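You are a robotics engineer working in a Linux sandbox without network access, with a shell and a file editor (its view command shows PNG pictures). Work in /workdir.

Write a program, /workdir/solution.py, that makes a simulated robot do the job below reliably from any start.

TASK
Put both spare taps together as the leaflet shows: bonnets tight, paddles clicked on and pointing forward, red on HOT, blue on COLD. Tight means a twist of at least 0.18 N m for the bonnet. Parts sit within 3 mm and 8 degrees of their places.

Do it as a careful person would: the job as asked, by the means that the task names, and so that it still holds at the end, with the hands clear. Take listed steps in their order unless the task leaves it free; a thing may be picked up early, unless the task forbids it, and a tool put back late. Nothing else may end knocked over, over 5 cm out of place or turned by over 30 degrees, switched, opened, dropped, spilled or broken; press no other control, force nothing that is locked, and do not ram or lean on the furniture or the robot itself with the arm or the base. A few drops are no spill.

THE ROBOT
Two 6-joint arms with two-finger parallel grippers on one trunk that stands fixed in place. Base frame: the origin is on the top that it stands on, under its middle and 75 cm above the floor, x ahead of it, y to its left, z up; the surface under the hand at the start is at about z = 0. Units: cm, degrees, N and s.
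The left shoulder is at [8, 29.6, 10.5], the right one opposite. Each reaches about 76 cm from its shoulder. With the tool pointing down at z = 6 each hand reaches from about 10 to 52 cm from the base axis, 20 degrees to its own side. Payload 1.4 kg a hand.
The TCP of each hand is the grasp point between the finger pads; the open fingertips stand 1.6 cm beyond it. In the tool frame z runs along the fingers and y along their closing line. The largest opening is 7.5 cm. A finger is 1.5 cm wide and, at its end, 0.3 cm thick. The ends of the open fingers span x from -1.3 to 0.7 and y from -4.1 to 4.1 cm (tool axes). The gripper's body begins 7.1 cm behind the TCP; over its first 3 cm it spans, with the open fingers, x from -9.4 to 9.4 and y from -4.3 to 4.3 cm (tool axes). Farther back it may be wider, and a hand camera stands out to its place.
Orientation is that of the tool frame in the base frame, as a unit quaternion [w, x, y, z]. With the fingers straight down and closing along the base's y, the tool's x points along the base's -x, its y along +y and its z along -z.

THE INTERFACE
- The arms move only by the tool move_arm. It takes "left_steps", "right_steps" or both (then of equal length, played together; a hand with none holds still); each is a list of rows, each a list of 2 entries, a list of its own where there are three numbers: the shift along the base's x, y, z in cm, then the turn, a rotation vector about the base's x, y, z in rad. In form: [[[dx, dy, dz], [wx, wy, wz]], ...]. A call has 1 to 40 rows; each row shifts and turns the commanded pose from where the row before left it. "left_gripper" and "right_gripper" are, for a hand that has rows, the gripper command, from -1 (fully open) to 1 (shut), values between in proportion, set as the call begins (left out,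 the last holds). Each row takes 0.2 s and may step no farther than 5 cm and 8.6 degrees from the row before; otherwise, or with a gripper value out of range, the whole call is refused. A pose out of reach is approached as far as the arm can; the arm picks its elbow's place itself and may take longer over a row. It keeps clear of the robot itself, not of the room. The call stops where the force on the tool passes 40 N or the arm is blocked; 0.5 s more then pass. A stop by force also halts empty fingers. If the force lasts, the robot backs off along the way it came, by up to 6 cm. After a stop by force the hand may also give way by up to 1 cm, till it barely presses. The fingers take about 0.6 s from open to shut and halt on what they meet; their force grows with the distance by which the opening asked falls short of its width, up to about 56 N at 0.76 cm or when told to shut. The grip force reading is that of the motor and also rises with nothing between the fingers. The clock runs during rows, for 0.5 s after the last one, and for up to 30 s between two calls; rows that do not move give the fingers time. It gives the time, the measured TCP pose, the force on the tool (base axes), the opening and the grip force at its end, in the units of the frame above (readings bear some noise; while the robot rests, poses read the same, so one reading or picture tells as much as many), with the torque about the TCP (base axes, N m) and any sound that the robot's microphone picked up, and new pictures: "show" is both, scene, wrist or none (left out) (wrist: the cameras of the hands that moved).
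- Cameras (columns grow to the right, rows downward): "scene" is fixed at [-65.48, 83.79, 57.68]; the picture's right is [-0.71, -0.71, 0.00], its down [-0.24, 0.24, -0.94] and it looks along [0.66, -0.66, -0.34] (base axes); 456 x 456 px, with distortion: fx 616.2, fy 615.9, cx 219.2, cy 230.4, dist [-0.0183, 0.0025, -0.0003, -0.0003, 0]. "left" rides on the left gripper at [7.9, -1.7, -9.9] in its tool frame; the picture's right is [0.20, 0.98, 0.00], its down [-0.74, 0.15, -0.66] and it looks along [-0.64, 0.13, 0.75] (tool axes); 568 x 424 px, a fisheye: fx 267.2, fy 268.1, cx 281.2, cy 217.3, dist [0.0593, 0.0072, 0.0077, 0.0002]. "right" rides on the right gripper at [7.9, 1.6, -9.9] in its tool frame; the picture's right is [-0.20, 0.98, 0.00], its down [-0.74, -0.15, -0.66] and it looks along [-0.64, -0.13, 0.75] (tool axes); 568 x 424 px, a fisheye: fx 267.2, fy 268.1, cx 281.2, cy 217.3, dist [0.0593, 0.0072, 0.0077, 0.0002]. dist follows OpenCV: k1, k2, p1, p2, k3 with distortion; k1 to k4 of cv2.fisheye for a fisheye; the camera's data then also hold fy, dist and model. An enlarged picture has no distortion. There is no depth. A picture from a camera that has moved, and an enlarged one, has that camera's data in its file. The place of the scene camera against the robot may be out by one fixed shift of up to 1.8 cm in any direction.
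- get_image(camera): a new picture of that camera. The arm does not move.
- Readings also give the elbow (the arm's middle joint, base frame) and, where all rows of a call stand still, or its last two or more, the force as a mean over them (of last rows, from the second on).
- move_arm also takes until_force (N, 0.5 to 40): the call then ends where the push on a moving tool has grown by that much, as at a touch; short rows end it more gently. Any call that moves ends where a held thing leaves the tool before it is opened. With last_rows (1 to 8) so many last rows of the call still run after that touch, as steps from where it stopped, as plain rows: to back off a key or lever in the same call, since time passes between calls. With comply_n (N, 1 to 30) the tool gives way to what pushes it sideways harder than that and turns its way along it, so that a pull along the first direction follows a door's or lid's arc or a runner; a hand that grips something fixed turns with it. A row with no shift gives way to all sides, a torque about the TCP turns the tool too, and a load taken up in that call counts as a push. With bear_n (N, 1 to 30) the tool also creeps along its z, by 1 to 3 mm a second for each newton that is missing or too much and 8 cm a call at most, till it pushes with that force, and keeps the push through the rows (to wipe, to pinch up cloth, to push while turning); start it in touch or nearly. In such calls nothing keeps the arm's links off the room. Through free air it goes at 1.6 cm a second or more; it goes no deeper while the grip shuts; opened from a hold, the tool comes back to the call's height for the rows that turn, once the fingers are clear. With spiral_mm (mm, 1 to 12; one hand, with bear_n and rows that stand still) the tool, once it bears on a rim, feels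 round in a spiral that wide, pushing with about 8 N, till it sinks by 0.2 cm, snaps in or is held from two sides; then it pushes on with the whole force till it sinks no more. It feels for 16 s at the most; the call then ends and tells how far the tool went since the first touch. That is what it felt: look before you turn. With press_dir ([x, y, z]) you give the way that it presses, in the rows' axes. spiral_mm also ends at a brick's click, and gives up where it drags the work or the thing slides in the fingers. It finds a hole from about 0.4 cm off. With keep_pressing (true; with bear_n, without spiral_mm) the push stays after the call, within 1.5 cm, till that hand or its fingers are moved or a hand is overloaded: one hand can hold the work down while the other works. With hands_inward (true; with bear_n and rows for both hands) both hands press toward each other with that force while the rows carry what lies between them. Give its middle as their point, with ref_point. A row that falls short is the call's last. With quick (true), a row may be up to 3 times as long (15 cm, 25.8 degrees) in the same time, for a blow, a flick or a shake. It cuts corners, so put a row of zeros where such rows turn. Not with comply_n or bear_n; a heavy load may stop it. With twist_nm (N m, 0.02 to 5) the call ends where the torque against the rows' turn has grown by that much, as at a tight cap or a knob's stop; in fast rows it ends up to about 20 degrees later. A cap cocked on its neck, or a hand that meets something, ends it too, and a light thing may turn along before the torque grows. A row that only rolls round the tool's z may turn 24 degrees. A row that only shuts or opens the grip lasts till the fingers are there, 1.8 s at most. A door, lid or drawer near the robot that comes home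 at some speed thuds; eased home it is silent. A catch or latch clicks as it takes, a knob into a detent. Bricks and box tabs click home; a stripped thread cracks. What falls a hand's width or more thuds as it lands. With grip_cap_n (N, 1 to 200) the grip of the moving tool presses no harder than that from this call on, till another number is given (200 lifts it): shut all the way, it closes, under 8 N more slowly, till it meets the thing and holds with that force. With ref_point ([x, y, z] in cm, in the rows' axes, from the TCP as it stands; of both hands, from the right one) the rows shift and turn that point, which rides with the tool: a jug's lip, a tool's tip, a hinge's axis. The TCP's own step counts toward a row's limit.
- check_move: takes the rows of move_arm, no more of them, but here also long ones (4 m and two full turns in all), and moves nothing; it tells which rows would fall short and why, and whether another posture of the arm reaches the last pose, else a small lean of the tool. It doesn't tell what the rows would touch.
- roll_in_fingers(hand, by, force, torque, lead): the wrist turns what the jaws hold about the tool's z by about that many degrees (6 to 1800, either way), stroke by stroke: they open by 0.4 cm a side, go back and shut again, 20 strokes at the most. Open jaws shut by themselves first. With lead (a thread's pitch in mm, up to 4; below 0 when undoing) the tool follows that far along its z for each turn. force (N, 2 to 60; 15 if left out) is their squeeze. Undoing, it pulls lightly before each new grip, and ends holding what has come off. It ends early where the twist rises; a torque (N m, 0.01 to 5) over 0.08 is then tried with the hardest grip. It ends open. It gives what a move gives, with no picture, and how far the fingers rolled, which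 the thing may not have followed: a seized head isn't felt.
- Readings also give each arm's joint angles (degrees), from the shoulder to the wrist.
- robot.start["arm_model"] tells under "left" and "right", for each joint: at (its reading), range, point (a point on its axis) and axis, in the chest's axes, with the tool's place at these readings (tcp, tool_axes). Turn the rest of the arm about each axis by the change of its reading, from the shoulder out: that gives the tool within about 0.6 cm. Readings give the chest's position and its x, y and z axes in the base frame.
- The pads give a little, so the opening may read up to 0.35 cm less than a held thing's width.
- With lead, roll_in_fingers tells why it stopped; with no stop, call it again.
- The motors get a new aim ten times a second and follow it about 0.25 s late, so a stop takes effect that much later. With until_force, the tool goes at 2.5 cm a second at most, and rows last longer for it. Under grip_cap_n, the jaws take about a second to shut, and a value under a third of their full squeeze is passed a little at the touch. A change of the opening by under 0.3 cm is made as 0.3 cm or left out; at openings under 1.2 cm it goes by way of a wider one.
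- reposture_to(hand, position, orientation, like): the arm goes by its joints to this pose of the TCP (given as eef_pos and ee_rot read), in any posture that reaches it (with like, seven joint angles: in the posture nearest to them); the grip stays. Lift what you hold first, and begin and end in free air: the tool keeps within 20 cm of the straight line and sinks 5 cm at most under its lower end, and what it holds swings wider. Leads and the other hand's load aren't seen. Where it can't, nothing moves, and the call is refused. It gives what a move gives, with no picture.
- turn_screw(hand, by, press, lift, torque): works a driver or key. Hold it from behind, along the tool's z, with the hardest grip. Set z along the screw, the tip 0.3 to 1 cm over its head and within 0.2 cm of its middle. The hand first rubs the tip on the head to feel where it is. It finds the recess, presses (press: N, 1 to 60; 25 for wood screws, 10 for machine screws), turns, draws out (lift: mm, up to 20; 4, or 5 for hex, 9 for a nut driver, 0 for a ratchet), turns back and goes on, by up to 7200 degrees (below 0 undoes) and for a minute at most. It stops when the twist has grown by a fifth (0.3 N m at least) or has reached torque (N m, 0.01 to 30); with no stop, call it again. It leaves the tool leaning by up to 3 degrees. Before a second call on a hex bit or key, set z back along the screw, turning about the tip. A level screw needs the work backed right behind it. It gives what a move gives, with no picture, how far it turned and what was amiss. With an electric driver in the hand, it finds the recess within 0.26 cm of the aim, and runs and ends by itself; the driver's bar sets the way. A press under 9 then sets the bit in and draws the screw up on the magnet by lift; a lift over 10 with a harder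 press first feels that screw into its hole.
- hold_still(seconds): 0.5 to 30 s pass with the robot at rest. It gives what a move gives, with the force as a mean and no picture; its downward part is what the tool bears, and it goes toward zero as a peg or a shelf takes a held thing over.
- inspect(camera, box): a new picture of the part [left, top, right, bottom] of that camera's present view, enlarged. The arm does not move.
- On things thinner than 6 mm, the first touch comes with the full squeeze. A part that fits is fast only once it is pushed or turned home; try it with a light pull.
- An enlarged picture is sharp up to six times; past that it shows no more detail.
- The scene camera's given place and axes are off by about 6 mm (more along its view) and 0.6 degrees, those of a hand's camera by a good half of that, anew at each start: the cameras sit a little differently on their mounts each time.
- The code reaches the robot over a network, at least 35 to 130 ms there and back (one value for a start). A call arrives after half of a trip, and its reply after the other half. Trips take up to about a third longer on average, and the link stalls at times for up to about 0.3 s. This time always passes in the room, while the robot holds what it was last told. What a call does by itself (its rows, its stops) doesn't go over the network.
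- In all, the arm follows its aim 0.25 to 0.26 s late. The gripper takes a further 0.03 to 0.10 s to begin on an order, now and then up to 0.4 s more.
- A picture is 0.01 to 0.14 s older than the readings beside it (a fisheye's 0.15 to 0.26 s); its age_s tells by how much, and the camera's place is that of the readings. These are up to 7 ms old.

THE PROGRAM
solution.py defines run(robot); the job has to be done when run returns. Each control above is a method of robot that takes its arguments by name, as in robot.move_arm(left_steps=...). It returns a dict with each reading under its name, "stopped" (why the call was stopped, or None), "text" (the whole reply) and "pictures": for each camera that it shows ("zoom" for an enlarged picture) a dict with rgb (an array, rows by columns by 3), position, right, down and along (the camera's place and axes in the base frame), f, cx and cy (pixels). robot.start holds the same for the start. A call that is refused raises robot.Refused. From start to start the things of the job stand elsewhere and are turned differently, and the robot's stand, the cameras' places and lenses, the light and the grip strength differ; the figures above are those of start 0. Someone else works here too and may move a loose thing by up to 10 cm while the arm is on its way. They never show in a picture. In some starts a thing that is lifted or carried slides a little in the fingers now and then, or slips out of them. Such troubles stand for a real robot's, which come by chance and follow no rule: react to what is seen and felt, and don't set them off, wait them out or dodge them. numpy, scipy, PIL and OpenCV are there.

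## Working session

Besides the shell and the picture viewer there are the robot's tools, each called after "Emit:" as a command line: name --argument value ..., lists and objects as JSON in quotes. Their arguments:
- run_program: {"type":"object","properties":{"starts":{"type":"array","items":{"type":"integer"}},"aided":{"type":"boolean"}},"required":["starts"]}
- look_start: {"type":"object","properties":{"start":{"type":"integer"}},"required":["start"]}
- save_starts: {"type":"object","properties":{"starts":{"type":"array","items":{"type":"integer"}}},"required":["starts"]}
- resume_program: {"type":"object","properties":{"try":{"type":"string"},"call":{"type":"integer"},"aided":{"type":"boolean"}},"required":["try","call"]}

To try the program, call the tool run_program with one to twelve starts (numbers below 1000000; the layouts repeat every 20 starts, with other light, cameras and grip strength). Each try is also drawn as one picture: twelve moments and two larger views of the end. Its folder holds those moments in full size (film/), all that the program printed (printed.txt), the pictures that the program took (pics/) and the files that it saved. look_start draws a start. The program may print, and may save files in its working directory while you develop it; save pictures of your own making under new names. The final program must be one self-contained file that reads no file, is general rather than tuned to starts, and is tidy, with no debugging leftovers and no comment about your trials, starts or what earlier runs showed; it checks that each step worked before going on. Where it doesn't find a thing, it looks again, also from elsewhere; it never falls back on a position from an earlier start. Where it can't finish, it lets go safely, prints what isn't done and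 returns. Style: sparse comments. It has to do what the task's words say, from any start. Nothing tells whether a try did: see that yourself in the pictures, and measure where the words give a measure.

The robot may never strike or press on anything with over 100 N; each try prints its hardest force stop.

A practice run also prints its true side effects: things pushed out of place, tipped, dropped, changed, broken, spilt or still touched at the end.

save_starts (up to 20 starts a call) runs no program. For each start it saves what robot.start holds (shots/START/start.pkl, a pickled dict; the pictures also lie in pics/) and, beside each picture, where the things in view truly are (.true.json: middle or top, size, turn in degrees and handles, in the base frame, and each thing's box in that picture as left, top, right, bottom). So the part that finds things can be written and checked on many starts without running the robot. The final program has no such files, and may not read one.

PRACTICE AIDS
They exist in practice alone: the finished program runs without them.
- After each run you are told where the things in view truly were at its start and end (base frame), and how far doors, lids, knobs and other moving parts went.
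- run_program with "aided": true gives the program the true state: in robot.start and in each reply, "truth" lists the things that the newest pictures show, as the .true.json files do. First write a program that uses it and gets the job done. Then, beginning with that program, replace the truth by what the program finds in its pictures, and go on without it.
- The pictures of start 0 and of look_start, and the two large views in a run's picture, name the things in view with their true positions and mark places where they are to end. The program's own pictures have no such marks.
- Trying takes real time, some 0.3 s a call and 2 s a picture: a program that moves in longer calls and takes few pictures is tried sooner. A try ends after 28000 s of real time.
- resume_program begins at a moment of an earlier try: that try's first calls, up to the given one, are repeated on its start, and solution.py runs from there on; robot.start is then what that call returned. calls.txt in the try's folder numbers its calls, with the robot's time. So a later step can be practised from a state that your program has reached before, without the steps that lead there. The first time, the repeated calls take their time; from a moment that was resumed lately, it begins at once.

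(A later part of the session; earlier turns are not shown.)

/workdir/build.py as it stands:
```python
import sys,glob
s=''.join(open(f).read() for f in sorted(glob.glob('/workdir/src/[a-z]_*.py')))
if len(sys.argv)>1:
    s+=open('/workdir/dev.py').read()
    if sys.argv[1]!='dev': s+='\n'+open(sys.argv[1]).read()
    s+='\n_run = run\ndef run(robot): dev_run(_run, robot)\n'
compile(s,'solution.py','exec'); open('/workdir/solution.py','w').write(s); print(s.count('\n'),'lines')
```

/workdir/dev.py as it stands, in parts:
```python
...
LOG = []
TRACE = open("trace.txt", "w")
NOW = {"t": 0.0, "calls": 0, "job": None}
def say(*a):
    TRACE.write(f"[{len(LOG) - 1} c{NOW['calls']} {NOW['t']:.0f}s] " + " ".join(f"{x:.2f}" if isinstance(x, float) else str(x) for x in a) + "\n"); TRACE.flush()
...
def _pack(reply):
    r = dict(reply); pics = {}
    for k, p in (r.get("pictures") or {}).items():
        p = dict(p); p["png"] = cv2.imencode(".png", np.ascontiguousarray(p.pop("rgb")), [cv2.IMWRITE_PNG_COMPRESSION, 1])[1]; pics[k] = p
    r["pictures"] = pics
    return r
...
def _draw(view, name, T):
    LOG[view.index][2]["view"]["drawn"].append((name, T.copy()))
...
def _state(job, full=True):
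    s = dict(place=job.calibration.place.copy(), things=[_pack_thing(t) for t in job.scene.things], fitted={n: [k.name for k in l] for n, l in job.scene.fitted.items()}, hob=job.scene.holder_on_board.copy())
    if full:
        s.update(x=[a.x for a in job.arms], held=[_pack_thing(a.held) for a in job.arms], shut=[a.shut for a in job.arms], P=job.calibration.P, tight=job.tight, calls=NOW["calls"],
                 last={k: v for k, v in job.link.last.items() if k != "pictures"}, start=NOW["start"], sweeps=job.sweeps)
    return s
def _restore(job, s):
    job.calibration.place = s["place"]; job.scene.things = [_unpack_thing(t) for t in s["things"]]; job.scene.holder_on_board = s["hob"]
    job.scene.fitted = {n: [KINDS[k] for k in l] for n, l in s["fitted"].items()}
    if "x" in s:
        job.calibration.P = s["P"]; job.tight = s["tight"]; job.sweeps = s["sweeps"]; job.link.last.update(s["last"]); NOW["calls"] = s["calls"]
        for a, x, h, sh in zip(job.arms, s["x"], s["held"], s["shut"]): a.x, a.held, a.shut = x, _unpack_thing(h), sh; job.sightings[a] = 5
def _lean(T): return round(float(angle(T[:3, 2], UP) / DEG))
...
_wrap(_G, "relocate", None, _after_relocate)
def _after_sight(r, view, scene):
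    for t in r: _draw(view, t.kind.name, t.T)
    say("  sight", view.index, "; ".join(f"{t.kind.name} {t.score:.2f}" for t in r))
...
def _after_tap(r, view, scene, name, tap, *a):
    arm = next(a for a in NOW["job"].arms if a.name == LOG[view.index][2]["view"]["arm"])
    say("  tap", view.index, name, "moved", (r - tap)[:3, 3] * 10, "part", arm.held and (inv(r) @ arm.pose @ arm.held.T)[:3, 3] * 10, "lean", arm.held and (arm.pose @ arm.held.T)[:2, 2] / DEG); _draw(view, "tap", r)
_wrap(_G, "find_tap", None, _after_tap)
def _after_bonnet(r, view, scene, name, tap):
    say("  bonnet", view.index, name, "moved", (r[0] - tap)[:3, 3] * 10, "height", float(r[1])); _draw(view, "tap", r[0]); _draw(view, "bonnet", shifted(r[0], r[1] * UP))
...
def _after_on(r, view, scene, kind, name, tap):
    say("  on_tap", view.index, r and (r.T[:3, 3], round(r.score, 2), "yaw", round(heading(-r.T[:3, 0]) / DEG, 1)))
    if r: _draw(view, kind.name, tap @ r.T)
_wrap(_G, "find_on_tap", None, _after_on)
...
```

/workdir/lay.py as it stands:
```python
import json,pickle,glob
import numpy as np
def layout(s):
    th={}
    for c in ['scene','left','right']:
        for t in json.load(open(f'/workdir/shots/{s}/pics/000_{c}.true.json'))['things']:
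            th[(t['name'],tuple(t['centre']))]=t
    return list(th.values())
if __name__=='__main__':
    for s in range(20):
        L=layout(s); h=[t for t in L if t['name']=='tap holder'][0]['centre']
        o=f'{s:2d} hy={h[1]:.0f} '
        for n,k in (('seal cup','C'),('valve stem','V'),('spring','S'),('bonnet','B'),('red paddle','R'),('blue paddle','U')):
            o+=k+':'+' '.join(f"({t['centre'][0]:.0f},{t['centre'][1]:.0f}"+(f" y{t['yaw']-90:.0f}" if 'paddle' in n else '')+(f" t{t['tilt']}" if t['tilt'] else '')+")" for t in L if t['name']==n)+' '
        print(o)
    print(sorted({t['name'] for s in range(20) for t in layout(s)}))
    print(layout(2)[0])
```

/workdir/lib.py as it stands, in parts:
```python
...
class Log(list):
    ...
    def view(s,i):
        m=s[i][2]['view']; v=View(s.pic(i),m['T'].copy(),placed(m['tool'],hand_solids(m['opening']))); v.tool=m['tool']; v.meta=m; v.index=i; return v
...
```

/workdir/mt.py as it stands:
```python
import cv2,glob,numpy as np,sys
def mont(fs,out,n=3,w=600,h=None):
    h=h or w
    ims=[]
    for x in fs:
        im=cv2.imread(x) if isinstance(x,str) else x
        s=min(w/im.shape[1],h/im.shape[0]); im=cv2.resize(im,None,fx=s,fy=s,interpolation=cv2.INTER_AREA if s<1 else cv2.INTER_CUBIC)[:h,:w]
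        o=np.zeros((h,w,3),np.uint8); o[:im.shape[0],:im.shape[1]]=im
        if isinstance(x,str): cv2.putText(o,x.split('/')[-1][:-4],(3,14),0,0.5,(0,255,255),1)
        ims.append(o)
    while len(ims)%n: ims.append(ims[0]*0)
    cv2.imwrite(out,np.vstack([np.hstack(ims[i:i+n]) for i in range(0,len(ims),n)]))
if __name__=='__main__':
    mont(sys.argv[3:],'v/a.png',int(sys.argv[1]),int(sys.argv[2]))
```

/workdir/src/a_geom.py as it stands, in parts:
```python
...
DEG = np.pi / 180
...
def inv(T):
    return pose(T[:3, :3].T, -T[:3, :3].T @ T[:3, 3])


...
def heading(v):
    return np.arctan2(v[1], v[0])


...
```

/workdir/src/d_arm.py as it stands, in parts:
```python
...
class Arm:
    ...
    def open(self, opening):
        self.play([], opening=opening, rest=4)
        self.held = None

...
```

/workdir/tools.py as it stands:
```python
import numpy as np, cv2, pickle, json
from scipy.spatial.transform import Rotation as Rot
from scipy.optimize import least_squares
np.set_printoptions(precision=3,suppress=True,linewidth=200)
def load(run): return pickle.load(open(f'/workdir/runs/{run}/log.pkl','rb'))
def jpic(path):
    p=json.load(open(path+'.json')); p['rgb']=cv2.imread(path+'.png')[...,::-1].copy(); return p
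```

```bash
cd /workdir; python3 - <<'E'
s=open('dev.py').read()
s=s.replace("def _after_sight(r, view, scene):","def _after_sight(r, view, scene, *a):")
s=s.replace('''    arm = next(a for a in NOW["job"].arms if a.name == LOG[view.index][2]["view"]["arm"])
    say("  tap", view.index''','''    arm = next(a for a in NOW["job"].arms if a.name == LOG[view.index][2]["view"]["arm"])
    if r is None:
        say("  tap", view.index, name, "NONE"); _draw(view, "tap", tap); return
    say("  tap", view.index''')
s=s.replace('''    say("  on_tap", view.index, r and (r.T[:3, 3], round(r.score, 2), "yaw", round(heading(-r.T[:3, 0]) / DEG, 1)))
    if r: _draw(view, kind.name, tap @ r.T)''','''    say("  on_tap", view.index, r and ((inv(tap) @ r.T)[:3, 3], round(float(r.score), 2), "lean", _lean(r.T), "yaw", round(float(heading(-(inv(tap) @ r.T)[:3, 0]) / DEG), 1)))
    if r: _draw(view, kind.name, r.T)''')
s=s.replace('start=NOW["start"], sweeps=job.sweeps)','start=NOW["start"], sweeps=job.sweeps, lost=job.lost)')
s=s.replace('job.sweeps = s["sweeps"];','job.sweeps = s["sweeps"]; job.lost = s["lost"];')
# keep pictures on disk only
s=s.replace('''p = dict(p); p["png"] = cv2.imencode(".png", np.ascontiguousarray(p.pop("rgb")), [cv2.IMWRITE_PNG_COMPRESSION, 1])[1]; pics[k] = p''','''p = dict(p); png = cv2.imencode(".png", np.ascontiguousarray(p.pop("rgb")), [cv2.IMWRITE_PNG_COMPRESSION, 1])[1]
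        p["at"] = (BLOB.tell(), len(png)); BLOB.write(png.tobytes()); BLOB.flush(); pics[k] = p''')
s=s.replace('TRACE = open("trace.txt", "w")','TRACE = open("trace.txt", "w"); BLOB = open("blob.bin", "wb")')
open('dev.py','w').write(s)
E
cat lib.py; cat ov.py; cat fake.py; df -h /workdir | tail -1; du -sh runs; ls runs
```

```text
from tools import *
import glob
for f in sorted(glob.glob('/workdir/src/[a-z]_*.py')): exec(compile(open(f).read(),f,'exec'))
from mt import mont
def overlay(v,items,k=1,gam=.7):
    im=(255*(v.rgb[...,::-1]/255.)**gam).astype(np.uint8)
    im=cv2.resize(im,None,fx=k,fy=k,interpolation=cv2.INTER_CUBIC) if k!=1 else im.copy()
    for it in items:
        shape,T=it[:2]; _,uv,n=v.outline(shape,T,*it[2:])
        for p in uv: cv2.circle(im,tuple(np.round(((p+.5)*k-.5)*16).astype(int)),12,(0,255,255),-1,cv2.LINE_AA,4)
    return im
class FakeRobot:
    def __init__(s,start): s.start=start
class Log(list):
    def __init__(s,run):
        d=glob.glob(f'/workdir/runs/{run}*')[0] if not run.startswith('/') else run
        s.dir=d; super().__init__(pickle.load(open(d+'/log.pkl','rb')))
    def pic(s,i,key=None):
        ps=s[i][2]['pictures']; p=dict(ps[key] if key else list(ps.values())[0])
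        if 'rgb' not in p: p['rgb']=cv2.imdecode(p['png'],1)
        return p
    def view(s,i):
        m=s[i][2]['view']; v=View(s.pic(i),m['T'].copy(),placed(m['tool'],hand_solids(m['opening']))); v.tool=m['tool']; v.meta=m; v.index=i; return v
    def views(s): return [i for i,e in enumerate(s) if 'view' in e[2]]
    def notes(s,tag=None): return [(i,e[1]) for i,e in enumerate(s) if e[0]=='note' and (tag is None or e[1]['tag']==tag)]
    def start(s):
        r=dict(s[0][2]); r['pictures']={k:s.pic(0,k) for k in r['pictures']}; return r
def bgr(v,gam=.7): return (255*(v.rgb[...,::-1]/255.)**gam).astype(np.uint8)
def tag(im,t):
    im=np.ascontiguousarray(im); cv2.putText(im,str(t),(4,20),0,.7,(0,255,255),2); return im
def truths(L,upto=None):
    out={}
    for e in L[:upto]:
        t=e[2].get('truth') or []
        if isinstance(t,dict): t=sum((v['things'] if isinstance(v,dict) else v for v in t.values()),[])
        for th in t:
            l=out.setdefault(th['name'],[])
            if not any(norm(np.array(o['centre'])-th['centre'])<1 for o in l): l.append(th)
    return out
class Replay:
    class Refused(Exception): pass
    def __init__(s,L): s.L=L; s.i=0; s.start=L.start()
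    def __getattr__(s,name):
        def call(**k):
            s.i+=1
            while s.L[s.i][0] in ('note',): s.i+=1
            assert s.L[s.i][0]==name,(s.i,name,s.L[s.i][0])
            r=dict(s.L[s.i][2]); r['pictures']={key:s.L.pic(s.i,key) for key in r['pictures']}; return r
        return call
class _Cal:
    def __init__(s,p): s.place=p
    board=Calibration.board
def scene_of(st):
    sc=Scene(_Cal(st['place'])); sc.holder_on_board=st['hob']; sc.fitted={n:[KINDS[k] for k in l] for n,l in st['fitted'].items()}
    for p in st['things']:
        t=Thing(KINDS[p[0]],p[1],p[2],p[3]); t.trust,t.misses=p[4:]; sc.things.append(t)
    return sc
from lib import *
import sys
# ov.py RUN NCOL WIDTH idx...   (idx with suffix r = raw)
L=Log(sys.argv[1]); ims=[]
for a in sys.argv[4:]:
    i=int(a.rstrip('r')); v=L.view(i)
    items=[] if a.endswith('r') else [(TAP if n=='tap' else KINDS[n].shape,T) for n,T in v.meta['drawn']]
    ims.append(tag(overlay(v,items),i))
mont(ims,'v/a.png',int(sys.argv[2]),int(sys.argv[3]))
from lib import *
from lay import layout
np.set_printoptions(precision=2,suppress=True,linewidth=200)
class Fake:
    class Refused(Exception): pass
    def __init__(s,n):
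        s.start=pickle.load(open(f'/workdir/shots/{n}/start.pkl','rb')); s.state={k:v for k,v in s.start.items()}; s.t=0
        lk=Link(s); s.m={h:Arm(lk,h) for h in SIDE}; s.lk=lk
        for a in s.m.values(): a.x[:]=0
        s.checks=0
    def move_arm(s,**k):
        for h,a in s.m.items():
            if h+'_steps' in k:
                T=a.read_pose
                for d,w in k[h+'_steps']:
                    assert norm(d)<=5 and norm(w)<=8.6*DEG
                    T=pose(turn(w)@T[:3,:3],T[:3,3]+d); s.t+=.2
                q=a.solve(T)
                j=np.zeros(7); j[JOINTS]=q/DEG
                s.lk.last.update({h+'_joint angles':j,h+'_eef_pos':T[:3,3],h+'_ee_rot':np.roll(Rotation.from_matrix(T[:3,:3]).as_quat(),1)})
                if h+'_gripper' in k: s.lk.last[h+'_opening']=(1-k[h+'_gripper'])*3.75
        s.t+=.6; s.lk.last['time_s']=round(s.t,1)
        return dict(s.lk.last,stopped=None,text='')
    def check_move(s,**k):
        s.checks+=1
        for h,a in s.m.items():
            if h+'_steps' in k:
                T=a.read_pose; assert len(k[h+'_steps'])<=40
                for d,w in k[h+'_steps']:
                    T=pose(turn(w)@T[:3,:3],T[:3,3]+d)
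                    c=apply(T,(7.9,-1.6*a.side,-9.95))-a.base; w=apply(T,(-4.4,0,-16.6))-a.base; u=unit(w*[1,1,0])
                    if c@u<9.2 and abs(np.cross(u,c)[2])<5.5 and c[2]<22 or np.hypot(*c[:2])<6.5: return dict(text="body")
        return dict(text='every row is in reach')
    def inspect(s,camera,box): return dict(s.lk.last,pictures={'zoom':s.start['pictures'][camera]})
    def get_image(s,camera): return dict(s.lk.last,pictures={camera:s.start['pictures'][camera]})
def job_at(run,upto,L=None):
    L=L or Log(run); f=Fake(0); f.start=L.start(); f.lk=Link(f); f.m={h:Arm(f.lk,h) for h in SIDE}
    job=Job(f); arms={a.name:a for a in job.arms}
    for i,(n,k,r) in enumerate(L[:upto+1]):
        if n in('note','refused','check_move','start'): continue
        for lk in (job.link,f.lk): lk.last.update({a:b for a,b in r.items() if a not in('pictures','view')})
        m=r.get('view')
        if m:
            a=arms[m['arm']]; a.x[:len(m['x'])]=m['x']; a.held=m['held'] and Thing(KINDS[m['held'][0]],m['held'][1])
            if m['state']: st=m['state']
    for a in f.m.values(): a.x[:]=0
    sc=scene_of(st); job.calibration.place=st['place']; job.scene.things=sc.things; job.scene.fitted=sc.fitted; job.scene.holder_on_board=st['hob']
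    return job
/dev/vda        252G  2.5G   79G   4% /
982M	runs
002_start1
003_start15
004_start0
005_start0
005_start1
006_start4
007_start4
008_start1
008_start4
009_start24
010_start24
011_start24
012_start24
013_start24
014_start24
015_start24
016_start20
016_start23
016_start32
016_start34
016_start38
016_start39
017_start103
017_start117
018_start117
```

```bash
cd /workdir; python3 - <<'E'
s=open('lib.py').read()
s=s.replace("        if 'rgb' not in p: p['rgb']=cv2.imdecode(p['png'],1)\n","""        if 'at' in p:
            with open(s.dir+'/blob.bin','rb') as f: f.seek(p['at'][0]); p['png']=np.frombuffer(f.read(p['at'][1]),np.uint8)
        if 'rgb' not in p: p['rgb']=cv2.imdecode(p['png'],1)
""")
open('lib.py','w').write(s)
E
python3 build.py dev; cat t19.py; python3 lay.py | head -30
```

```text
2109 lines
from fake import *
import sys,time
def setup(n):
    j=Job(Fake(n)); L=layout(n); h=[t for t in L if t['name']=='tap holder'][0]['centre']
    j.calibration.place=np.r_[h[:2],0]
    for a in j.arms: a.x[:]=0
    for t in L:
        if t['name'] in KINDS:
            K=KINDS[t['name']]; c=np.array(t['centre'],float)
            R=turn((t['yaw']-90)*DEG*UP) if not K.round else np.eye(3)
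            if t['tilt']>45: R=turn([-np.pi/2,0,0])
            T=pose(R,c-R@([2.05,0,.8] if not K.round else [0,0,K.height/2]))
            if K.round and t['tilt']<45: T[2,3]=j.scene.floor(c)
            if not K.round: T[2,3]=max(j.scene.floor(T[:3,3]),T[2,3])
            if not any(o.kind is K and norm(o.T[:3,3]-T[:3,3])<.5 for o in j.scene.things): j.scene.things.append(Thing(K,T))
    return j
def show(s): 
    c=s.arm.polar(s.G); return f"{s.arm.name[0].upper()}(r{c[1]:.0f} ro{c[3]/DEG:.0f} p{pitch_of(s.G)/DEG:.0f})"
if __name__=='__main__':
  for n in map(int,sys.argv[1:]):
    j=setup(n); sc=j.scene; o=f'{n}: '; t00=time.time(); worst=0
    for K in KINDS.values():
        for _ in range(2 if K.round else 1):
            taps=[t for t in TAPS if K not in sc.fitted[t] and (K.round or (t=='HOT')==('red' in K.name))]
            t0=time.time(); th=[t for t in sc.things if t.kind is K]; best=None
            if not th: continue
            for relays in range(3):
                for t in th:
                    P=Plan(sc,j.arms,K,taps,t); s=P.pickup(None,t,relays)
                    if s and (not best or s.cost<best[0].cost): best=(s,t,P,relays)
                if best and best[0].cost<4.5+4*relays: break
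            worst=max(worst,time.time()-t0)
            if not best: o+=f'{K.name} FAIL; '; sc.things.remove(th[0]); sc.fitted[taps[0]].append(K); continue
            s,t,P,relays=best; o+=K.name[:2]+f' {s.cost:.1f} '
            while True:
                nx=P.onward(s.arm,s.held,relays); o+=show(s)+'>'+(show(nx) if relays or abs(pitch_of(nx.G))>.1 else '')
                if not relays: break
                T=nx.G@s.held.T; lean=K.leans[np.abs(K.leans-angle(T[:3,2],UP)).argmin()]
                if lean==0: T=K.resting(align(T[:3,2],UP)@T[:3,:3],sc.grounded(apply(T,K.middle)))
                relays-=1; s=P.pickup(None,Thing(K,T),relays)
                if not s: o+='LOST'; nx=nx._replace(tap=taps[0]); break
            o+=nx.tap[0]+'; '; sc.things.remove(t); sc.fitted[nx.tap].append(K)
    print(o,f'[{time.time()-t00:.0f}s worst {worst:.0f} checks {j.link.robot.checks}]',flush=True)
 0 hy=2 C:(18,-1) (24,-17) V:(17,34) (17,-16) S:(27,32 t90) (18,3) B:(33,17) (30,-13) R:(30,-22 y-102) U:(32,29 y-13) 
 1 hy=2 C:(18,10) (17,-15) V:(16,22) (20,-9) S:(25,23) (19,5) B:(30,17) (33,-14) R:(26,-24 y-28) U:(30,32 y-199 t7) 
 2 hy=-8 C:(20,3) (33,-34) V:(17,24) (27,-34) S:(19,19) B:(29,10) (31,-26) R:(19,-10 y-236) U:(34,21 y89 t7) 
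 3 hy=-8 C:(18,-7) (17,3) V:(40,24) (22,-21) S:(24,13) (31,-28) B:(32,9) (32,-22) R:(28,-33 y-65) U:(22,27 y13) 
 4 hy=-8 C:(18,3) (26,-23) V:(18,26) S:(17,14) (22,-29) B:(31,10) (30,-23) R:(32,-32 y-265) U:(30,22 y-203 t7) 
 5 hy=2 C:(25,17) (21,17) V:(23,27) (28,-17) S:(35,26) (16,-19) B:(30,20) (30,-13) R:(19,-13 y-64) U:(20,38 y63) 
 6 hy=-8 C:(20,9) (18,-9) V:(22,26) (18,-22) S:(16,16) (24,-24) B:(30,9) (33,-26) R:(20,-30 y-180) U:(26,29 y-90) 
 7 hy=2 C:(17,8) (23,-14) V:(33,36) (19,-23) S:(17,37) (17,2) B:(29,17) (30,-13) R:(31,-19 y17) U:(27,25 y86) 
 8 hy=-8 C:(28,-22) (23,-25) V:(22,16) (26,-30) S:(24,20) (20,-30) B:(32,10) (32,-25) R:(19,-15 y-259) U:(30,20 y-112 t5) 
 9 hy=-8 C:(26,-24) (21,-14) V:(34,20) (22,-25) S:(24,14) B:(34,10) (30,-23) R:(32,-32 y-20) U:(15,16 y-269 t7) 
10 hy=2 C:(20,10) (21,1) V:(25,25) (22,-21) S:(35,28) (17,-13) B:(29,16) (30,-13) R:(30,-24 y-108) U:(28,34 y-237 t5) 
11 hy=2 C:(18,-15) (24,-23) V:(17,30) (31,-23) S:(32,26) (20,-9) B:(34,18) (30,-13) R:(19,-23 y-87) U:(26,26 y-171) 
12 hy=-13 C:(18,4) (20,-38) V:(25,21) (24,-34) S:(39,20) (26,-31) B:(29,3) (32,-28) R:(29,-38 y-62) U:(26,12 y-262) 
13 hy=-8 C:(19,-4) (26,6) V:(17,13) (23,-29) S:(27,14) B:(33,7) (30,-23) R:(28,-30 y-69) U:(30,19 y-262 t5) 
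14 hy=-23 C:(20,-17) V:(26,15) (24,-42) S:(27,3) B:(30,-8) (34,-41) R:(32,-46 y-180) U:(18,9 y3) 
15 hy=-23 C:(19,-21) (26,-47) V:(25,1) (20,-33) S:(30,14) (25,-41) B:(28,-9) (30,-40) R:(32,-46 y-180) U:(22,13 y78) 
16 hy=2 C:(17,2) (19,-7) V:(27,28) (19,-23) S:(34,29) (18,-15) B:(28,16) (31,-12) R:(27,-19 y-107) U:(21,33 y-244 t6) 
17 hy=-8 C:(21,-1) (17,4) V:(18,22) (21,-18) S:(32,18) (24,-22) B:(30,7) (30,-22) R:(27,-31 y-148) U:(26,19 y-78) 
18 hy=12 C:(17,22) (20,18) V:(25,33) (20,-12) S:(16,45) B:(29,26) (29,-6) R:(32,-12 y-180) U:(33,42 y69 t7) 
19 hy=-8 C:(21,-7) (17,-2) V:(32,15) (21,-3) S:(18,15) (17,-33) B:(32,10) (33,-22) R:(30,-33 y78) U:(15,25 y70) 
['blue cold water paddle', 'blue paddle', 'bonnet', 'dispenser plug', 'drip tray', 'drip tray grille', 'grey and yellow cloth', 'leaflet', 'red hot water paddle', 'red paddle', 'seal cup', 'spring', 'tap holder', 'tap kit board', 'valve stem', 'water dispenser']
{'name': 'seal cup', 'centre': [19.8, 2.9, 1.5], 'size': [1.9, 1.9, 2.0], 'yaw': -84.0, 'tilt': 0, 'foot_top_z': [0.5, 2.5]}
```

Emit:
run_program --starts '[200,201,202,204,206,212,214,218]' --aided true

```text
start 200: the program ran to its end; ended at 587 s after 285 calls; force stops 0; side effects: none; picture: runs/019_start200/film.png
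truly, at the start (base frame, cm): seal cup middle [18.1, -0.6, 1.5], turned 68.0 degrees; valve stem middle [17.2, 34.0, 2.2], turned -167.0 degrees; spring middle [26.6, 31.7, 0.6], turned -180.0 degrees; seal cup middle [24.5, -17.3, 1.5], turned 142.0 degrees; valve stem middle [16.6, -15.8, 2.7], turned -138.0 degrees; spring middle [17.8, 3.2, 1.2], turned 103.0 degrees; bonnet middle [33.1, 17.1, 1.8], turned 162.0 degrees; red paddle middle [30.0, -22.1, 1.3], turned -12.0 degrees; bonnet middle [30.0, -13.0, 1.8], turned -90.0 degrees; blue paddle middle [32.2, 28.6, 1.3], turned 77.0 degrees; leaflet middle [53.0, -31.2, 13.3], turned -90.0 degrees; blue cold water paddle middle [45.0, 34.8, 20.0], turned to -0.0 degrees (shut 0.0, open 20.0); tap holder middle [28.5, 2.0, 3.8], turned -90.0 degrees; tap kit board middle [28.5, 2.0, 0.7], turned -90.0 degrees; drip tray grille middle [48.2, 40.2, 2.8], turned -92.0 degrees; red hot water paddle middle [45.4, 45.1, 20.0], turned to -0.0 degrees (shut 0.0, open 20.0)
truly, at the end (base frame, cm): seal cup middle [28.2, 7.0, 5.7], turned 88.0 degrees; valve stem middle [17.2, 34.0, 2.2], turned -167.0 degrees; spring middle [26.6, 31.7, 0.6], turned -180.0 degrees; seal cup middle [28.3, -2.8, 7.4], turned -164.0 degrees; valve stem middle [16.6, -15.8, 2.7], turned -138.0 degrees; spring middle [17.8, 3.2, 1.2], turned 102.0 degrees; bonnet middle [33.1, 17.1, 1.8], turned 162.0 degrees; red paddle middle [30.0, -22.1, 1.3], turned -12.0 degrees; bonnet middle [30.0, -13.0, 1.8], turned -90.0 degrees; blue paddle middle [32.2, 28.6, 1.3], turned 77.0 degrees; blue cold water paddle middle [45.0, 34.8, 20.0], turned to -0.0 degrees (shut 0.0, open 20.0); drip tray grille middle [48.2, 40.2, 2.8], turned -92.0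 degrees; drip tray middle [48.2, 40.2, 1.9], turned -92.0 degrees; leaflet middle [53.0, -31.2, 13.3], turned -90.0 degrees; dispenser plug middle [37.0, -62.5, 18.0], turned 180.0 degrees; tap holder middle [28.5, 2.0, 3.8], turned -90.0 degrees
truly, parts that move: blue cold water paddle turns from 0 (shut) to 20 (open) degrees: -0 at the start, -0 to -0 on the way, -0 at the end; red hot water paddle turns from 0 (shut) to 20 (open) degrees: -0 at the start, -0 to -0 on the way, -0 at the end
121s the seal cup is not where it was; trying again
150s the seal cup is not on the COLD tap; trying again
218s the seal cup is not where it was; trying again
247s the right arm fell short; trying again
282s the seal cup is not where it was; trying again
339s the seal cup is not where it was; trying again
380s the seal cup is not where it was; trying again
410s the right arm fell short; trying again
445s the seal cup is not where it was; trying again
506s the seal cup is not where it was; trying again
548s the seal cup is not where it was; trying again
579s the right arm fell short; trying again
579s giving up: too many setbacks
587s not done: seal cup on COLD, valve stem on HOT, valve stem on COLD, spring on HOT, spring o
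587s real 1305 cpu 171 calls 285

start 201: the program ran to its end; ended at 1425 s after 852 calls; force stops 0; side effects: none; picture: runs/019_start201/film.png
truly, at the start (base frame, cm): seal cup middle [17.9, 10.1, 1.5], turned 33.0 degrees; valve stem middle [15.5, 22.0, 2.2], turned -56.0 degrees; spring middle [25.2, 22.7, 1.2], turned -24.0 degrees; seal cup middle [17.1, -15.4, 1.5], turned 72.0 degrees; valve stem middle [20.3, -9.2, 2.7], turned 86.0 degrees; spring middle [18.7, 5.1, 1.2], turned 0.0 degrees; bonnet middle [30.0, 17.0, 1.8], turned -90.0 degrees; red paddle middle [26.2, -24.1, 1.3], turned 62.0 degrees; bonnet middle [32.9, -14.3, 1.8], turned 103.0 degrees; blue paddle middle [29.6, 31.8, 1.1], turned -109.0 degrees; blue cold water paddle middle [45.0, 34.8, 20.0], turned to -0.0 degrees (shut 0.0, open 20.0); leaflet middle [59.9, -22.1, 13.3], turned -95.0 degrees; tap holder middle [28.5, 2.0, 3.8], turned -90.0 degrees; tap kit board middle [28.5, 2.0, 0.7], turned -90.0 degrees; drip tray grille middle [48.2, 40.2, 2.8], turned -92.0 degrees; red hot water paddle middle [45.4, 45.1, 20.0], turned to -0.0 degrees (shut 0.0, open 20.0)
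truly, at the end (base frame, cm): valve stem middle [28.3, -3.0, 7.7], turned 79.0 degrees; spring middle [28.3, -3.1, 7.6], turned -23.0 degrees; bonnet middle [28.4, 7.0, 7.3], turned -161.0 degrees; red paddle middle [26.3, 7.0, 9.5], turned -90.0 degrees; bonnet middle [28.3, -3.0, 7.3], turned 43.0 degrees; blue paddle middle [29.6, 31.8, 1.1], turned -109.0 degrees; blue cold water paddle middle [45.0, 34.8, 20.0], turned to -0.0 degrees (shut 0.0, open 20.0); red hot water paddle middle [45.4, 45.1, 20.0], turned to -0.0 degrees (shut 0.0, open 20.0); drip tray grille middle [48.2, 40.2, 2.8], turned -92.0 degrees; drip tray middle [48.2, 40.2, 1.9], turned -92.0 degrees; dispenser plug middle [37.0, -62.5, 18.0], turned 180.0 degrees; tap holder middle [28.5, 2.0, 3.8], turned -90.0 degrees; leaflet middle [59.9, -22.1, 13.3], turned -95.0 degrees; tap kit board middle [28.5, 2.0, 0.7], turned -90.0 degrees; water dispenser middle [59.0, 39.7, 19.3], turned -92.0 degrees; grey and yellow cloth middle [57.3, 12.3, 1.1], its own corners [[49.1, 19.0, 0.3], [44.2, 19.5, 0.3], [55.0, 22.8, 0.3], [48.2, 15.5, 0.8]], 32% lying open
truly, parts that move: blue cold water paddle turns from 0 (shut) to 20 (open) degrees: -0 at the start, -0 to -0 on the way, -0 at the end; red hot water paddle turns from 0 (shut) to 20 (open) degrees: -0 at the start, -0 to -0 on the way, -0 at the end
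133s the seal cup did not go onto the COLD tap; trying again
153s the seal cup did not go onto the COLD tap; trying again
193s the seal cup did not go onto the COLD tap; trying again
208s the seal cup did not go onto the COLD tap; trying again
220s the seal cup did not go onto the COLD tap; trying again
263s the seal cup did not go onto the COLD tap; trying again
309s the seal cup did not go onto the COLD tap; trying again
329s the seal cup did not go onto the COLD tap; trying again
347s the seal cup did not go onto the COLD tap; trying again
398s the seal cup did not go onto the COLD tap; trying again
415s the seal cup did not go onto the COLD tap; trying again
1007s stopped in row 5 (left hand): the held thing left the tool; trying again
1051s no way found to get the part onto a tap; trying again
1051s no way found to get the part onto a tap; trying again
1124s the right arm fell short; trying again
1203s no blue paddle is to be had; trying again
1203s no way found to get the part onto a tap; trying again
1203s no way found to get the part onto a tap; trying again
1314s no blue paddle is to be had; trying again
1314s no way found to get the part onto a tap; trying again
1314s no way found to get the part onto a tap; trying again
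1417s no blue paddle is to be had; trying again
1417s no way found to get the part onto a tap; trying again
1417s no way found to get the part onto a tap; trying again
1417s giving up: too many setbacks
1425s not done: blue paddle on COLD
1425s real 3469 cpu 337 calls 852

start 202: the program ran to its end; ended at 891 s after 542 calls; force stops 0; side effects: none; picture: runs/019_start202/film.png
truly, at the start (base frame, cm): seal cup middle [19.8, 2.9, 1.5], turned -84.0 degrees; valve stem middle [16.9, 24.3, 2.2], turned 155.0 degrees; spring middle [19.1, 18.8, 1.2], turned -95.0 degrees; seal cup middle [33.1, -33.8, 1.5], turned 33.0 degrees; valve stem middle [26.6, -33.7, 2.7], turned 8.0 degrees; spring middle [21.3, -16.6, 1.2], turned -46.0 degrees; bonnet middle [29.4, 9.5, 1.8], turned -63.0 degrees; red paddle middle [19.3, -9.5, 1.3], turned -146.0 degrees; bonnet middle [30.9, -26.4, 1.8], turned 119.0 degrees; blue paddle middle [33.7, 21.0, 1.1], turned 179.0 degrees; red hot water paddle middle [45.4, 35.1, 20.0], turned to -0.0 degrees (shut 0.0, open 20.0); leaflet middle [57.7, -34.6, 13.3], turned -89.0 degrees; blue cold water paddle middle [45.0, 24.8, 20.0], turned to -0.0 degrees (shut 0.0, open 20.0); drip tray grille middle [48.2, 30.2, 2.8], turned -92.0 degrees; drip tray middle [48.2, 30.2, 1.9], turned -92.0 degrees; tap holder middle [28.5, -8.0, 3.8], turned -90.0 degrees
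truly, at the end (base frame, cm): bonnet middle [28.2, -3.0, 7.3], turned -114.0 degrees; red paddle middle [26.1, -3.0, 9.5], turned -89.0 degrees; bonnet middle [28.2, -13.0, 7.3], turned 67.0 degrees; blue paddle middle [26.2, -13.0, 9.5], turned -90.0 degrees; red hot water paddle middle [45.4, 35.1, 20.0], turned to -0.0 degrees (shut 0.0, open 20.0); blue cold water paddle middle [45.0, 24.8, 20.0], turned to -0.0 degrees (shut 0.0, open 20.0); drip tray grille middle [48.2, 30.2, 2.8], turned -92.0 degrees; drip tray middle [48.2, 30.2, 1.9], turned -92.0 degrees; tap holder middle [28.4, -8.0, 3.8], turned -90.0 degrees; tap kit board middle [28.5, -8.0, 0.7], turned -90.0 degrees; leaflet middle [57.7, -34.6, 13.3], turned -89.0 degrees; water dispenser middle [59.0, 29.7, 19.3], turned -92.0 degrees; dispenser plug middle [37.0, -72.5, 18.0], turned 180.0 degrees; bottle seat middle [61.3, 29.6, 35.3], turned -92.0 degrees
truly, parts that move: red hot water paddle turns from 0 (shut) to 20 (open) degrees: -0 at the start, -0 to -0 on the way, -0 at the end; blue cold water paddle turns from 0 (shut) to 20 (open) degrees: -0 at the start, -0 to -0 on the way, -0 at the end
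136s the seal cup did not go onto the HOT tap; trying again
177s the seal cup did not go onto the HOT tap; trying again
353s the spring did not go onto the HOT tap; trying again
364s the spring did not go onto the HOT tap; trying again
382s the spring is not on the HOT tap; trying again
891s both taps are put together
891s real 2473 cpu 129 calls 542

start 204: the program ran to its end; ended at 921 s after 553 calls; force stops 0; side effects: none; picture: runs/019_start204/film.png
truly, at the start (base frame, cm): seal cup middle [18.0, 3.0, 1.5], turned 77.0 degrees; valve stem middle [18.3, 25.9, 2.2], turned 88.0 degrees; spring middle [16.9, 14.2, 1.2], turned -64.0 degrees; seal cup middle [25.9, -23.4, 1.5], turned 179.0 degrees; valve stem middle [19.3, -14.5, 2.7], turned 178.0 degrees; spring middle [22.0, -29.0, 1.2], turned -23.0 degrees; bonnet middle [30.9, 9.9, 1.8], turned -85.0 degrees; red paddle middle [32.0, -32.1, 1.3], turned -175.0 degrees; bonnet middle [30.0, -23.0, 1.8], turned -90.0 degrees; blue paddle middle [29.7, 21.7, 1.2], turned -113.0 degrees; leaflet middle [55.6, -30.6, 13.3], turned -99.0 degrees; blue cold water paddle middle [45.0, 24.8, 20.0], turned to -0.0 degrees (shut 0.0, open 20.0); drip tray grille middle [48.2, 30.2, 2.8], turned -92.0 degrees; drip tray middle [48.2, 30.2, 1.9], turned -92.0 degrees; tap holder middle [28.5, -8.0, 3.8], turned -90.0 degrees; tap kit board middle [28.5, -8.0, 0.7], turned -90.0 degrees
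truly, at the end (base frame, cm): valve stem middle [28.3, -13.0, 7.7], turned 166.0 degrees; bonnet middle [28.3, -3.0, 7.3], turned 154.0 degrees; red paddle middle [26.3, -3.0, 9.6], turned -90.0 degrees; bonnet middle [28.3, -13.0, 7.3], turned -135.0 degrees; blue paddle middle [26.3, -13.0, 9.5], turned -91.0 degrees; red hot water paddle middle [45.4, 35.1, 20.0], turned to -0.0 degrees (shut 0.0, open 20.0); blue cold water paddle middle [45.0, 24.8, 20.0], turned to -0.0 degrees (shut 0.0, open 20.0); drip tray grille middle [48.2, 30.2, 2.8], turned -92.0 degrees; drip tray middle [48.2, 30.2, 1.9], turned -92.0 degrees; tap holder middle [28.5, -8.0, 3.8], turned -90.0 degrees; leaflet middle [55.6, -30.6, 13.3], turned -99.0 degrees; tap kit board middle [28.5, -8.0, 0.7], turned -90.0 degrees; water dispenser middle [59.0, 29.7, 19.3], turned -92.0 degrees; dispenser plug middle [37.0, -72.5, 18.0], turned 180.0 degrees
truly, parts that move: blue cold water paddle turns from 0 (shut) to 20 (open) degrees: -0 at the start, -0 to -0 on the way, -0 at the end; red hot water paddle turns from 0 (shut) to 20 (open) degrees: -0 at the start, -0 to -0 on the way, -0 at the end
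111s the seal cup did not go onto the COLD tap; trying again
126s the seal cup did not go onto the COLD tap; trying again
136s the seal cup did not go onto the COLD tap; trying again
208s the seal cup did not go onto the HOT tap; trying again
921s both taps are put together
921s real 2445 cpu 144 calls 553

start 206: the program ran to its end; ended at 1270 s after 725 calls; force stops 0; side effects: none; picture: runs/019_start206/film.png
truly, at the start (base frame, cm): seal cup middle [19.8, 9.3, 1.5], turned 76.0 degrees; valve stem middle [21.7, 26.1, 2.2], turned 73.0 degrees; spring middle [16.5, 16.2, 1.2], turned 38.0 degrees; seal cup middle [18.0, -8.7, 1.5], turned -136.0 degrees; valve stem middle [18.1, -21.7, 2.7], turned -40.0 degrees; spring middle [24.3, -24.5, 1.2], turned 42.0 degrees; bonnet middle [30.2, 9.2, 1.8], turned 28.0 degrees; red paddle middle [19.7, -30.5, 1.3], turned -90.0 degrees; bonnet middle [33.0, -26.1, 1.8], turned -118.0 degrees; blue paddle middle [26.0, 28.9, 0.8], turned 0.0 degrees; red hot water paddle middle [45.4, 35.1, 20.0], turned to -0.0 degrees (shut 0.0, open 20.0); leaflet middle [61.0, -30.2, 13.3], turned -91.0 degrees; blue cold water paddle middle [45.0, 24.8, 20.0], turned to -0.0 degrees (shut 0.0, open 20.0); drip tray grille middle [48.2, 30.2, 2.8], turned -92.0 degrees; drip tray middle [48.2, 30.2, 1.9], turned -92.0 degrees; tap holder middle [28.5, -8.0, 3.8], turned -90.0 degrees
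truly, at the end (base frame, cm): valve stem middle [28.3, -12.9, 7.7], turned -20.0 degrees; spring middle [28.3, -13.0, 7.6], turned 64.0 degrees; bonnet middle [28.2, -3.0, 7.3], turned -88.0 degrees; red paddle middle [26.2, -3.0, 9.5], turned -90.0 degrees; bonnet middle [28.2, -13.0, 7.3], turned -144.0 degrees; blue paddle middle [26.0, 28.9, 0.8], turned 0.0 degrees; red hot water paddle middle [45.4, 35.1, 20.0], turned to -0.0 degrees (shut 0.0, open 20.0); blue cold water paddle middle [45.0, 24.8, 20.0], turned to -0.0 degrees (shut 0.0, open 20.0); drip tray grille middle [48.2, 30.2, 2.8], turned -92.0 degrees; drip tray middle [48.2, 30.2, 1.9], turned -92.0 degrees; tap holder middle [28.4, -8.0, 3.8], turned -90.0 degrees; tap kit board middle [28.5, -8.0, 0.7], turned -90.0 degrees; leaflet middle [61.0, -30.2, 13.3], turned -91.0 degrees; water dispenser middle [59.0, 29.7, 19.3], turned -92.0 degrees; dispenser plug middle [37.0, -72.5, 18.0], turned 180.0 degrees; bottle seat middle [61.3, 29.6, 35.3], turned -92.0 degrees
truly, parts that move: red hot water paddle turns from 0 (shut) to 20 (open) degrees: -0 at the start, -0 to -0 on the way, -0 at the end; blue cold water paddle turns from 0 (shut) to 20 (open) degrees: -0 at the start, -0 to -0 on the way, -0 at the end
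82s the seal cup is not where it was; trying again
112s the seal cup did not go onto the COLD tap; trying again
342s stopped in row 15 (left hand): the held thing left the tool; trying again
762s the HOT bonnet is not tight yet; trying again
794s no way found to get the part onto a tap; trying again
795s no way found to get the part onto a tap; trying again
874s no red paddle is to be had; trying again
874s no way found to get the part onto a tap; trying again
965s no way found to get the part onto a tap; trying again
968s no way found to get the part onto a tap; trying again
1029s no way found to get the part onto a tap; trying again
1029s no way found to get the part onto a tap; trying again
1136s no blue paddle is to be had; trying again
1136s no way found to get the part onto a tap; trying again
1136s no way found to get the part onto a tap; trying again
1136s no way found to get the part onto a tap; trying again
1136s no way found to get the part onto a tap; trying again
1264s no blue paddle is to be had; trying again
1264s no way found to get the part onto a tap; trying again
1264s no way found to get the part onto a tap; trying again
1264s giving up: too many setbacks
1270s not done: blue paddle on COLD
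1270s real 3139 cpu 353 calls 725

start 212: the program ran to its end; ended at 914 s after 539 calls; force stops 0; side effects: none; picture: runs/019_start212/film.png
truly, at the start (base frame, cm): seal cup middle [18.4, 4.2, 1.5], turned -118.0 degrees; valve stem middle [24.9, 21.1, 2.2], turned 129.0 degrees; spring middle [38.8, 20.3, 0.7], turned 19.0 degrees; seal cup middle [19.5, -38.4, 1.5], turned -20.0 degrees; valve stem middle [23.7, -34.0, 2.7], turned -59.0 degrees; spring middle [25.7, -30.6, 1.2], turned -128.0 degrees; bonnet middle [29.0, 2.7, 1.8], turned -73.0 degrees; red paddle middle [29.4, -37.6, 1.3], turned 28.0 degrees; bonnet middle [31.8, -28.0, 1.8], turned 1.0 degrees; blue paddle middle [25.6, 11.5, 1.3], turned -172.0 degrees; red hot water paddle middle [45.4, 30.1, 20.0], turned to -0.0 degrees (shut 0.0, open 20.0); leaflet middle [55.7, -44.5, 13.3], turned -94.0 degrees; tap holder middle [28.5, -13.0, 3.8], turned -90.0 degrees; tap kit board middle [28.5, -13.0, 0.7], turned -90.0 degrees; blue cold water paddle middle [45.0, 19.8, 20.0], turned to -0.0 degrees (shut 0.0, open 20.0); drip tray grille middle [48.2, 25.2, 2.8], turned -92.0 degrees
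truly, at the end (base frame, cm): bonnet middle [28.3, -8.0, 7.3], turned -107.0 degrees; red paddle middle [26.2, -8.1, 9.5], turned -90.0 degrees; bonnet middle [28.3, -18.0, 7.3], turned -9.0 degrees; blue paddle middle [26.2, -18.1, 9.6], turned -90.0 degrees; red hot water paddle middle [45.4, 30.1, 20.0], turned to -0.0 degrees (shut 0.0, open 20.0); blue cold water paddle middle [45.0, 19.8, 20.0], turned to -0.0 degrees (shut 0.0, open 20.0); tap holder middle [28.5, -13.0, 3.8], turned -90.0 degrees; tap kit board middle [28.5, -13.0, 0.7], turned -90.0 degrees; drip tray grille middle [48.2, 25.2, 2.8], turned -92.0 degrees; drip tray middle [48.2, 25.2, 1.9], turned -92.0 degrees; leaflet middle [55.7, -44.5, 13.3], turned -94.0 degrees; water dispenser middle [59.0, 24.7, 19.3], turned -92.0 degrees; bottle seat middle [61.3, 24.6, 35.3], turned -92.0 degrees; dispenser plug middle [37.0, -77.5, 18.0], turned 180.0 degrees
truly, parts that move: red hot water paddle turns from 0 (shut) to 20 (open) degrees: -0 at the start, -0 to -0 on the way, -0 at the end; blue cold water paddle turns from 0 (shut) to 20 (open) degrees: -0 at the start, -0 to -0 on the way, -0 at the end
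101s the seal cup did not go onto the COLD tap; trying again
147s the seal cup did not go onto the COLD tap; trying again
159s the seal cup did not go onto the COLD tap; trying again
373s the spring is not where it was; trying again
859s stopped in row 18 (left hand): the held thing left the tool; trying again
914s both taps are put together
914s real 2561 cpu 143 calls 539

start 214: the program ran to its end; ended at 846 s after 473 calls; force stops 0; side effects: none; picture: runs/019_start214/film.png
truly, at the start (base frame, cm): seal cup middle [19.7, -17.2, 1.5], turned -107.0 degrees; valve stem middle [25.8, 14.9, 2.2], turned -102.0 degrees; spring middle [27.1, 2.8, 1.2], turned -124.0 degrees; valve stem middle [24.5, -42.0, 2.7], turned 57.0 degrees; bonnet middle [30.0, -8.0, 1.8], turned -90.0 degrees; red paddle middle [31.5, -46.5, 1.3], turned -90.0 degrees; bonnet middle [34.2, -40.6, 1.8], turned 81.0 degrees; blue paddle middle [17.5, 9.4, 0.8], turned 93.0 degrees; tap holder middle [28.5, -23.0, 3.8], turned -90.0 degrees; tap kit board middle [28.5, -23.0, 0.7], turned -90.0 degrees; red hot water paddle middle [45.4, 20.1, 20.0], turned to -0.0 degrees (shut 0.0, open 20.0); drip tray grille middle [48.2, 15.2, 2.8], turned -92.0 degrees; blue cold water paddle middle [45.0, 9.8, 20.0], turned to -0.0 degrees (shut 0.0, open 20.0); drip tray middle [48.2, 15.2, 1.9], turned -92.0 degrees; grey and yellow cloth middle [57.3, -12.7, 1.1], its own corners [[49.1, -6.0, 0.3], [44.2, -5.5, 0.3], [55.0, -2.2, 0.3], [48.2, -9.5, 0.8]], 32% lying open; leaflet middle [56.1, -52.7, 13.3], turned -101.0 degrees
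truly, at the end (base frame, cm): bonnet middle [28.2, -18.0, 7.3], turned -142.0 degrees; red paddle middle [26.2, -18.0, 9.6], turned -90.0 degrees; bonnet middle [28.3, -28.0, 7.3], turned 120.0 degrees; blue paddle middle [26.2, -28.0, 9.6], turned -90.0 degrees; tap holder middle [28.5, -23.0, 3.8], turned -90.0 degrees; tap kit board middle [28.5, -23.0, 0.7], turned -90.0 degrees; red hot water paddle middle [45.4, 20.1, 20.0], turned to -0.0 degrees (shut 0.0, open 20.0); blue cold water paddle middle [45.0, 9.8, 20.0], turned to -0.0 degrees (shut 0.0, open 20.0); drip tray grille middle [48.2, 15.2, 2.8], turned -92.0 degrees; drip tray middle [48.2, 15.2, 1.9], turned -92.0 degrees; leaflet middle [56.1, -52.7, 13.3], turned -101.0 degrees; grey and yellow cloth middle [57.3, -12.7, 1.1], its own corners [[49.1, -6.0, 0.3], [44.2, -5.5, 0.3], [55.0, -2.2, 0.3], [48.2, -9.5, 0.8]], 32% lying open; water dispenser middle [59.0, 14.7, 19.3], turned -92.0 degrees
truly, parts that move: red hot water paddle turns from 0 (shut) to 20 (open) degrees: -0 at the start, -0 to -0 on the way, -0 at the end; blue cold water paddle turns from 0 (shut) to 20 (open) degrees: -0 at the start, -0 to -0 on the way, -0 at the end
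632s no way found to get the part onto a tap; trying again
656s no way found to get the part onto a tap; trying again
765s no red paddle is to be had; trying again
846s both taps are put together
846s real 2059 cpu 176 calls 473

start 218: the program ran to its end; ended at 1260 s after 770 calls; force stops 0; side effects: none; picture: runs/019_start218/film.png
truly, at the start (base frame, cm): seal cup middle [17.0, 21.7, 1.5], turned -35.0 degrees; valve stem middle [25.1, 32.6, 2.7], turned -149.0 degrees; seal cup middle [20.1, 18.0, 1.5], turned -170.0 degrees; valve stem middle [20.5, -11.8, 2.7], turned -10.0 degrees; bonnet middle [28.8, 26.0, 1.8], turned -73.0 degrees; red paddle middle [31.5, -11.5, 1.3], turned -90.0 degrees; bonnet middle [29.1, -5.5, 1.8], turned 18.0 degrees; blue paddle middle [32.6, 42.5, 1.1], turned 159.0 degrees; tap holder middle [28.5, 12.0, 3.8], turned -90.0 degrees; tap kit board middle [28.5, 12.0, 0.7], turned -90.0 degrees; grey and yellow cloth middle [57.3, 22.3, 1.1], its own corners [[49.1, 29.0, 0.3], [44.2, 29.5, 0.3], [55.0, 32.8, 0.3], [48.2, 25.5, 0.8]], 32% lying open; dispenser plug middle [37.0, -52.5, 18.0], turned 180.0 degrees; blue cold water paddle middle [45.0, 44.8, 20.0], turned to -0.0 degrees (shut 0.0, open 20.0); leaflet middle [60.6, -7.9, 13.3], turned -89.0 degrees; drip tray grille middle [48.2, 50.2, 2.8], turned -92.0 degrees; drip tray middle [48.2, 50.2, 1.9], turned -92.0 degrees
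truly, at the end (base frame, cm): spring middle [28.4, 7.0, 7.6], turned 169.0 degrees; valve stem middle [28.3, 7.0, 7.7], turned -63.0 degrees; bonnet middle [28.4, 17.0, 7.3], turned -163.0 degrees; red paddle middle [26.3, 16.9, 9.5], turned -89.0 degrees; bonnet middle [28.3, 7.0, 7.3], turned -58.0 degrees; dispenser plug middle [37.0, -52.5, 18.0], turned 180.0 degrees; blue cold water paddle middle [45.0, 44.8, 20.0], turned to -0.0 degrees (shut 0.0, open 20.0); tap holder middle [28.5, 12.0, 3.8], turned -90.0 degrees; tap kit board middle [28.5, 12.0, 0.7], turned -90.0 degrees; red hot water paddle middle [45.4, 55.1, 20.0], turned to -0.0 degrees (shut 0.0, open 20.0); drip tray grille middle [48.2, 50.2, 2.8], turned -92.0 degrees; drip tray middle [48.2, 50.2, 1.9], turned -92.0 degrees; grey and yellow cloth middle [57.3, 22.3, 1.1], its own corners [[49.1, 29.0, 0.3], [44.2, 29.5, 0.3], [55.0, 32.8, 0.3], [48.2, 25.5, 0.8]], 32% lying open; water dispenser middle [59.0, 49.7, 19.3], turned -92.0 degrees; leaflet middle [60.6, -7.9, 13.3], turned -89.0 degrees
truly, parts that move: blue cold water paddle turns from 0 (shut) to 20 (open) degrees: -0 at the start, -0 to -0 on the way, -0 at the end; red hot water paddle turns from 0 (shut) to 20 (open) degrees: -0 at the start, -0 to -0 on the way, -0 at the end
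104s the seal cup did not go onto the HOT tap; trying again
182s the seal cup did not go onto the HOT tap; trying again
199s the seal cup did not go onto the HOT tap; trying again
211s the seal cup did not go onto the HOT tap; trying again
255s the seal cup did not go onto the HOT tap; trying again
266s the seal cup did not go onto the HOT tap; trying again
284s the seal cup did not go onto the HOT tap; trying again
656s the HOT bonnet is not tight yet; trying again
921s no way found to get the part onto a tap; trying again
924s no way found to get the part onto a tap; trying again
959s no way found to get the part onto a tap; trying again
959s no way found to get the part onto a tap; trying again
1050s no blue paddle is to be had; trying again
1062s no way found to get the part onto a tap; trying again
1065s no way found to get the part onto a tap; trying again
1067s no way found to get the part onto a tap; trying again
1067s no way found to get the part onto a tap; trying again
1163s the right arm fell short; trying again
1171s the right arm fell short; trying again
1252s no blue paddle is to be had; trying again
1252s giving up: too many setbacks
1260s not done: blue paddle on COLD
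1260s real 3305 cpu 315 calls 770
```

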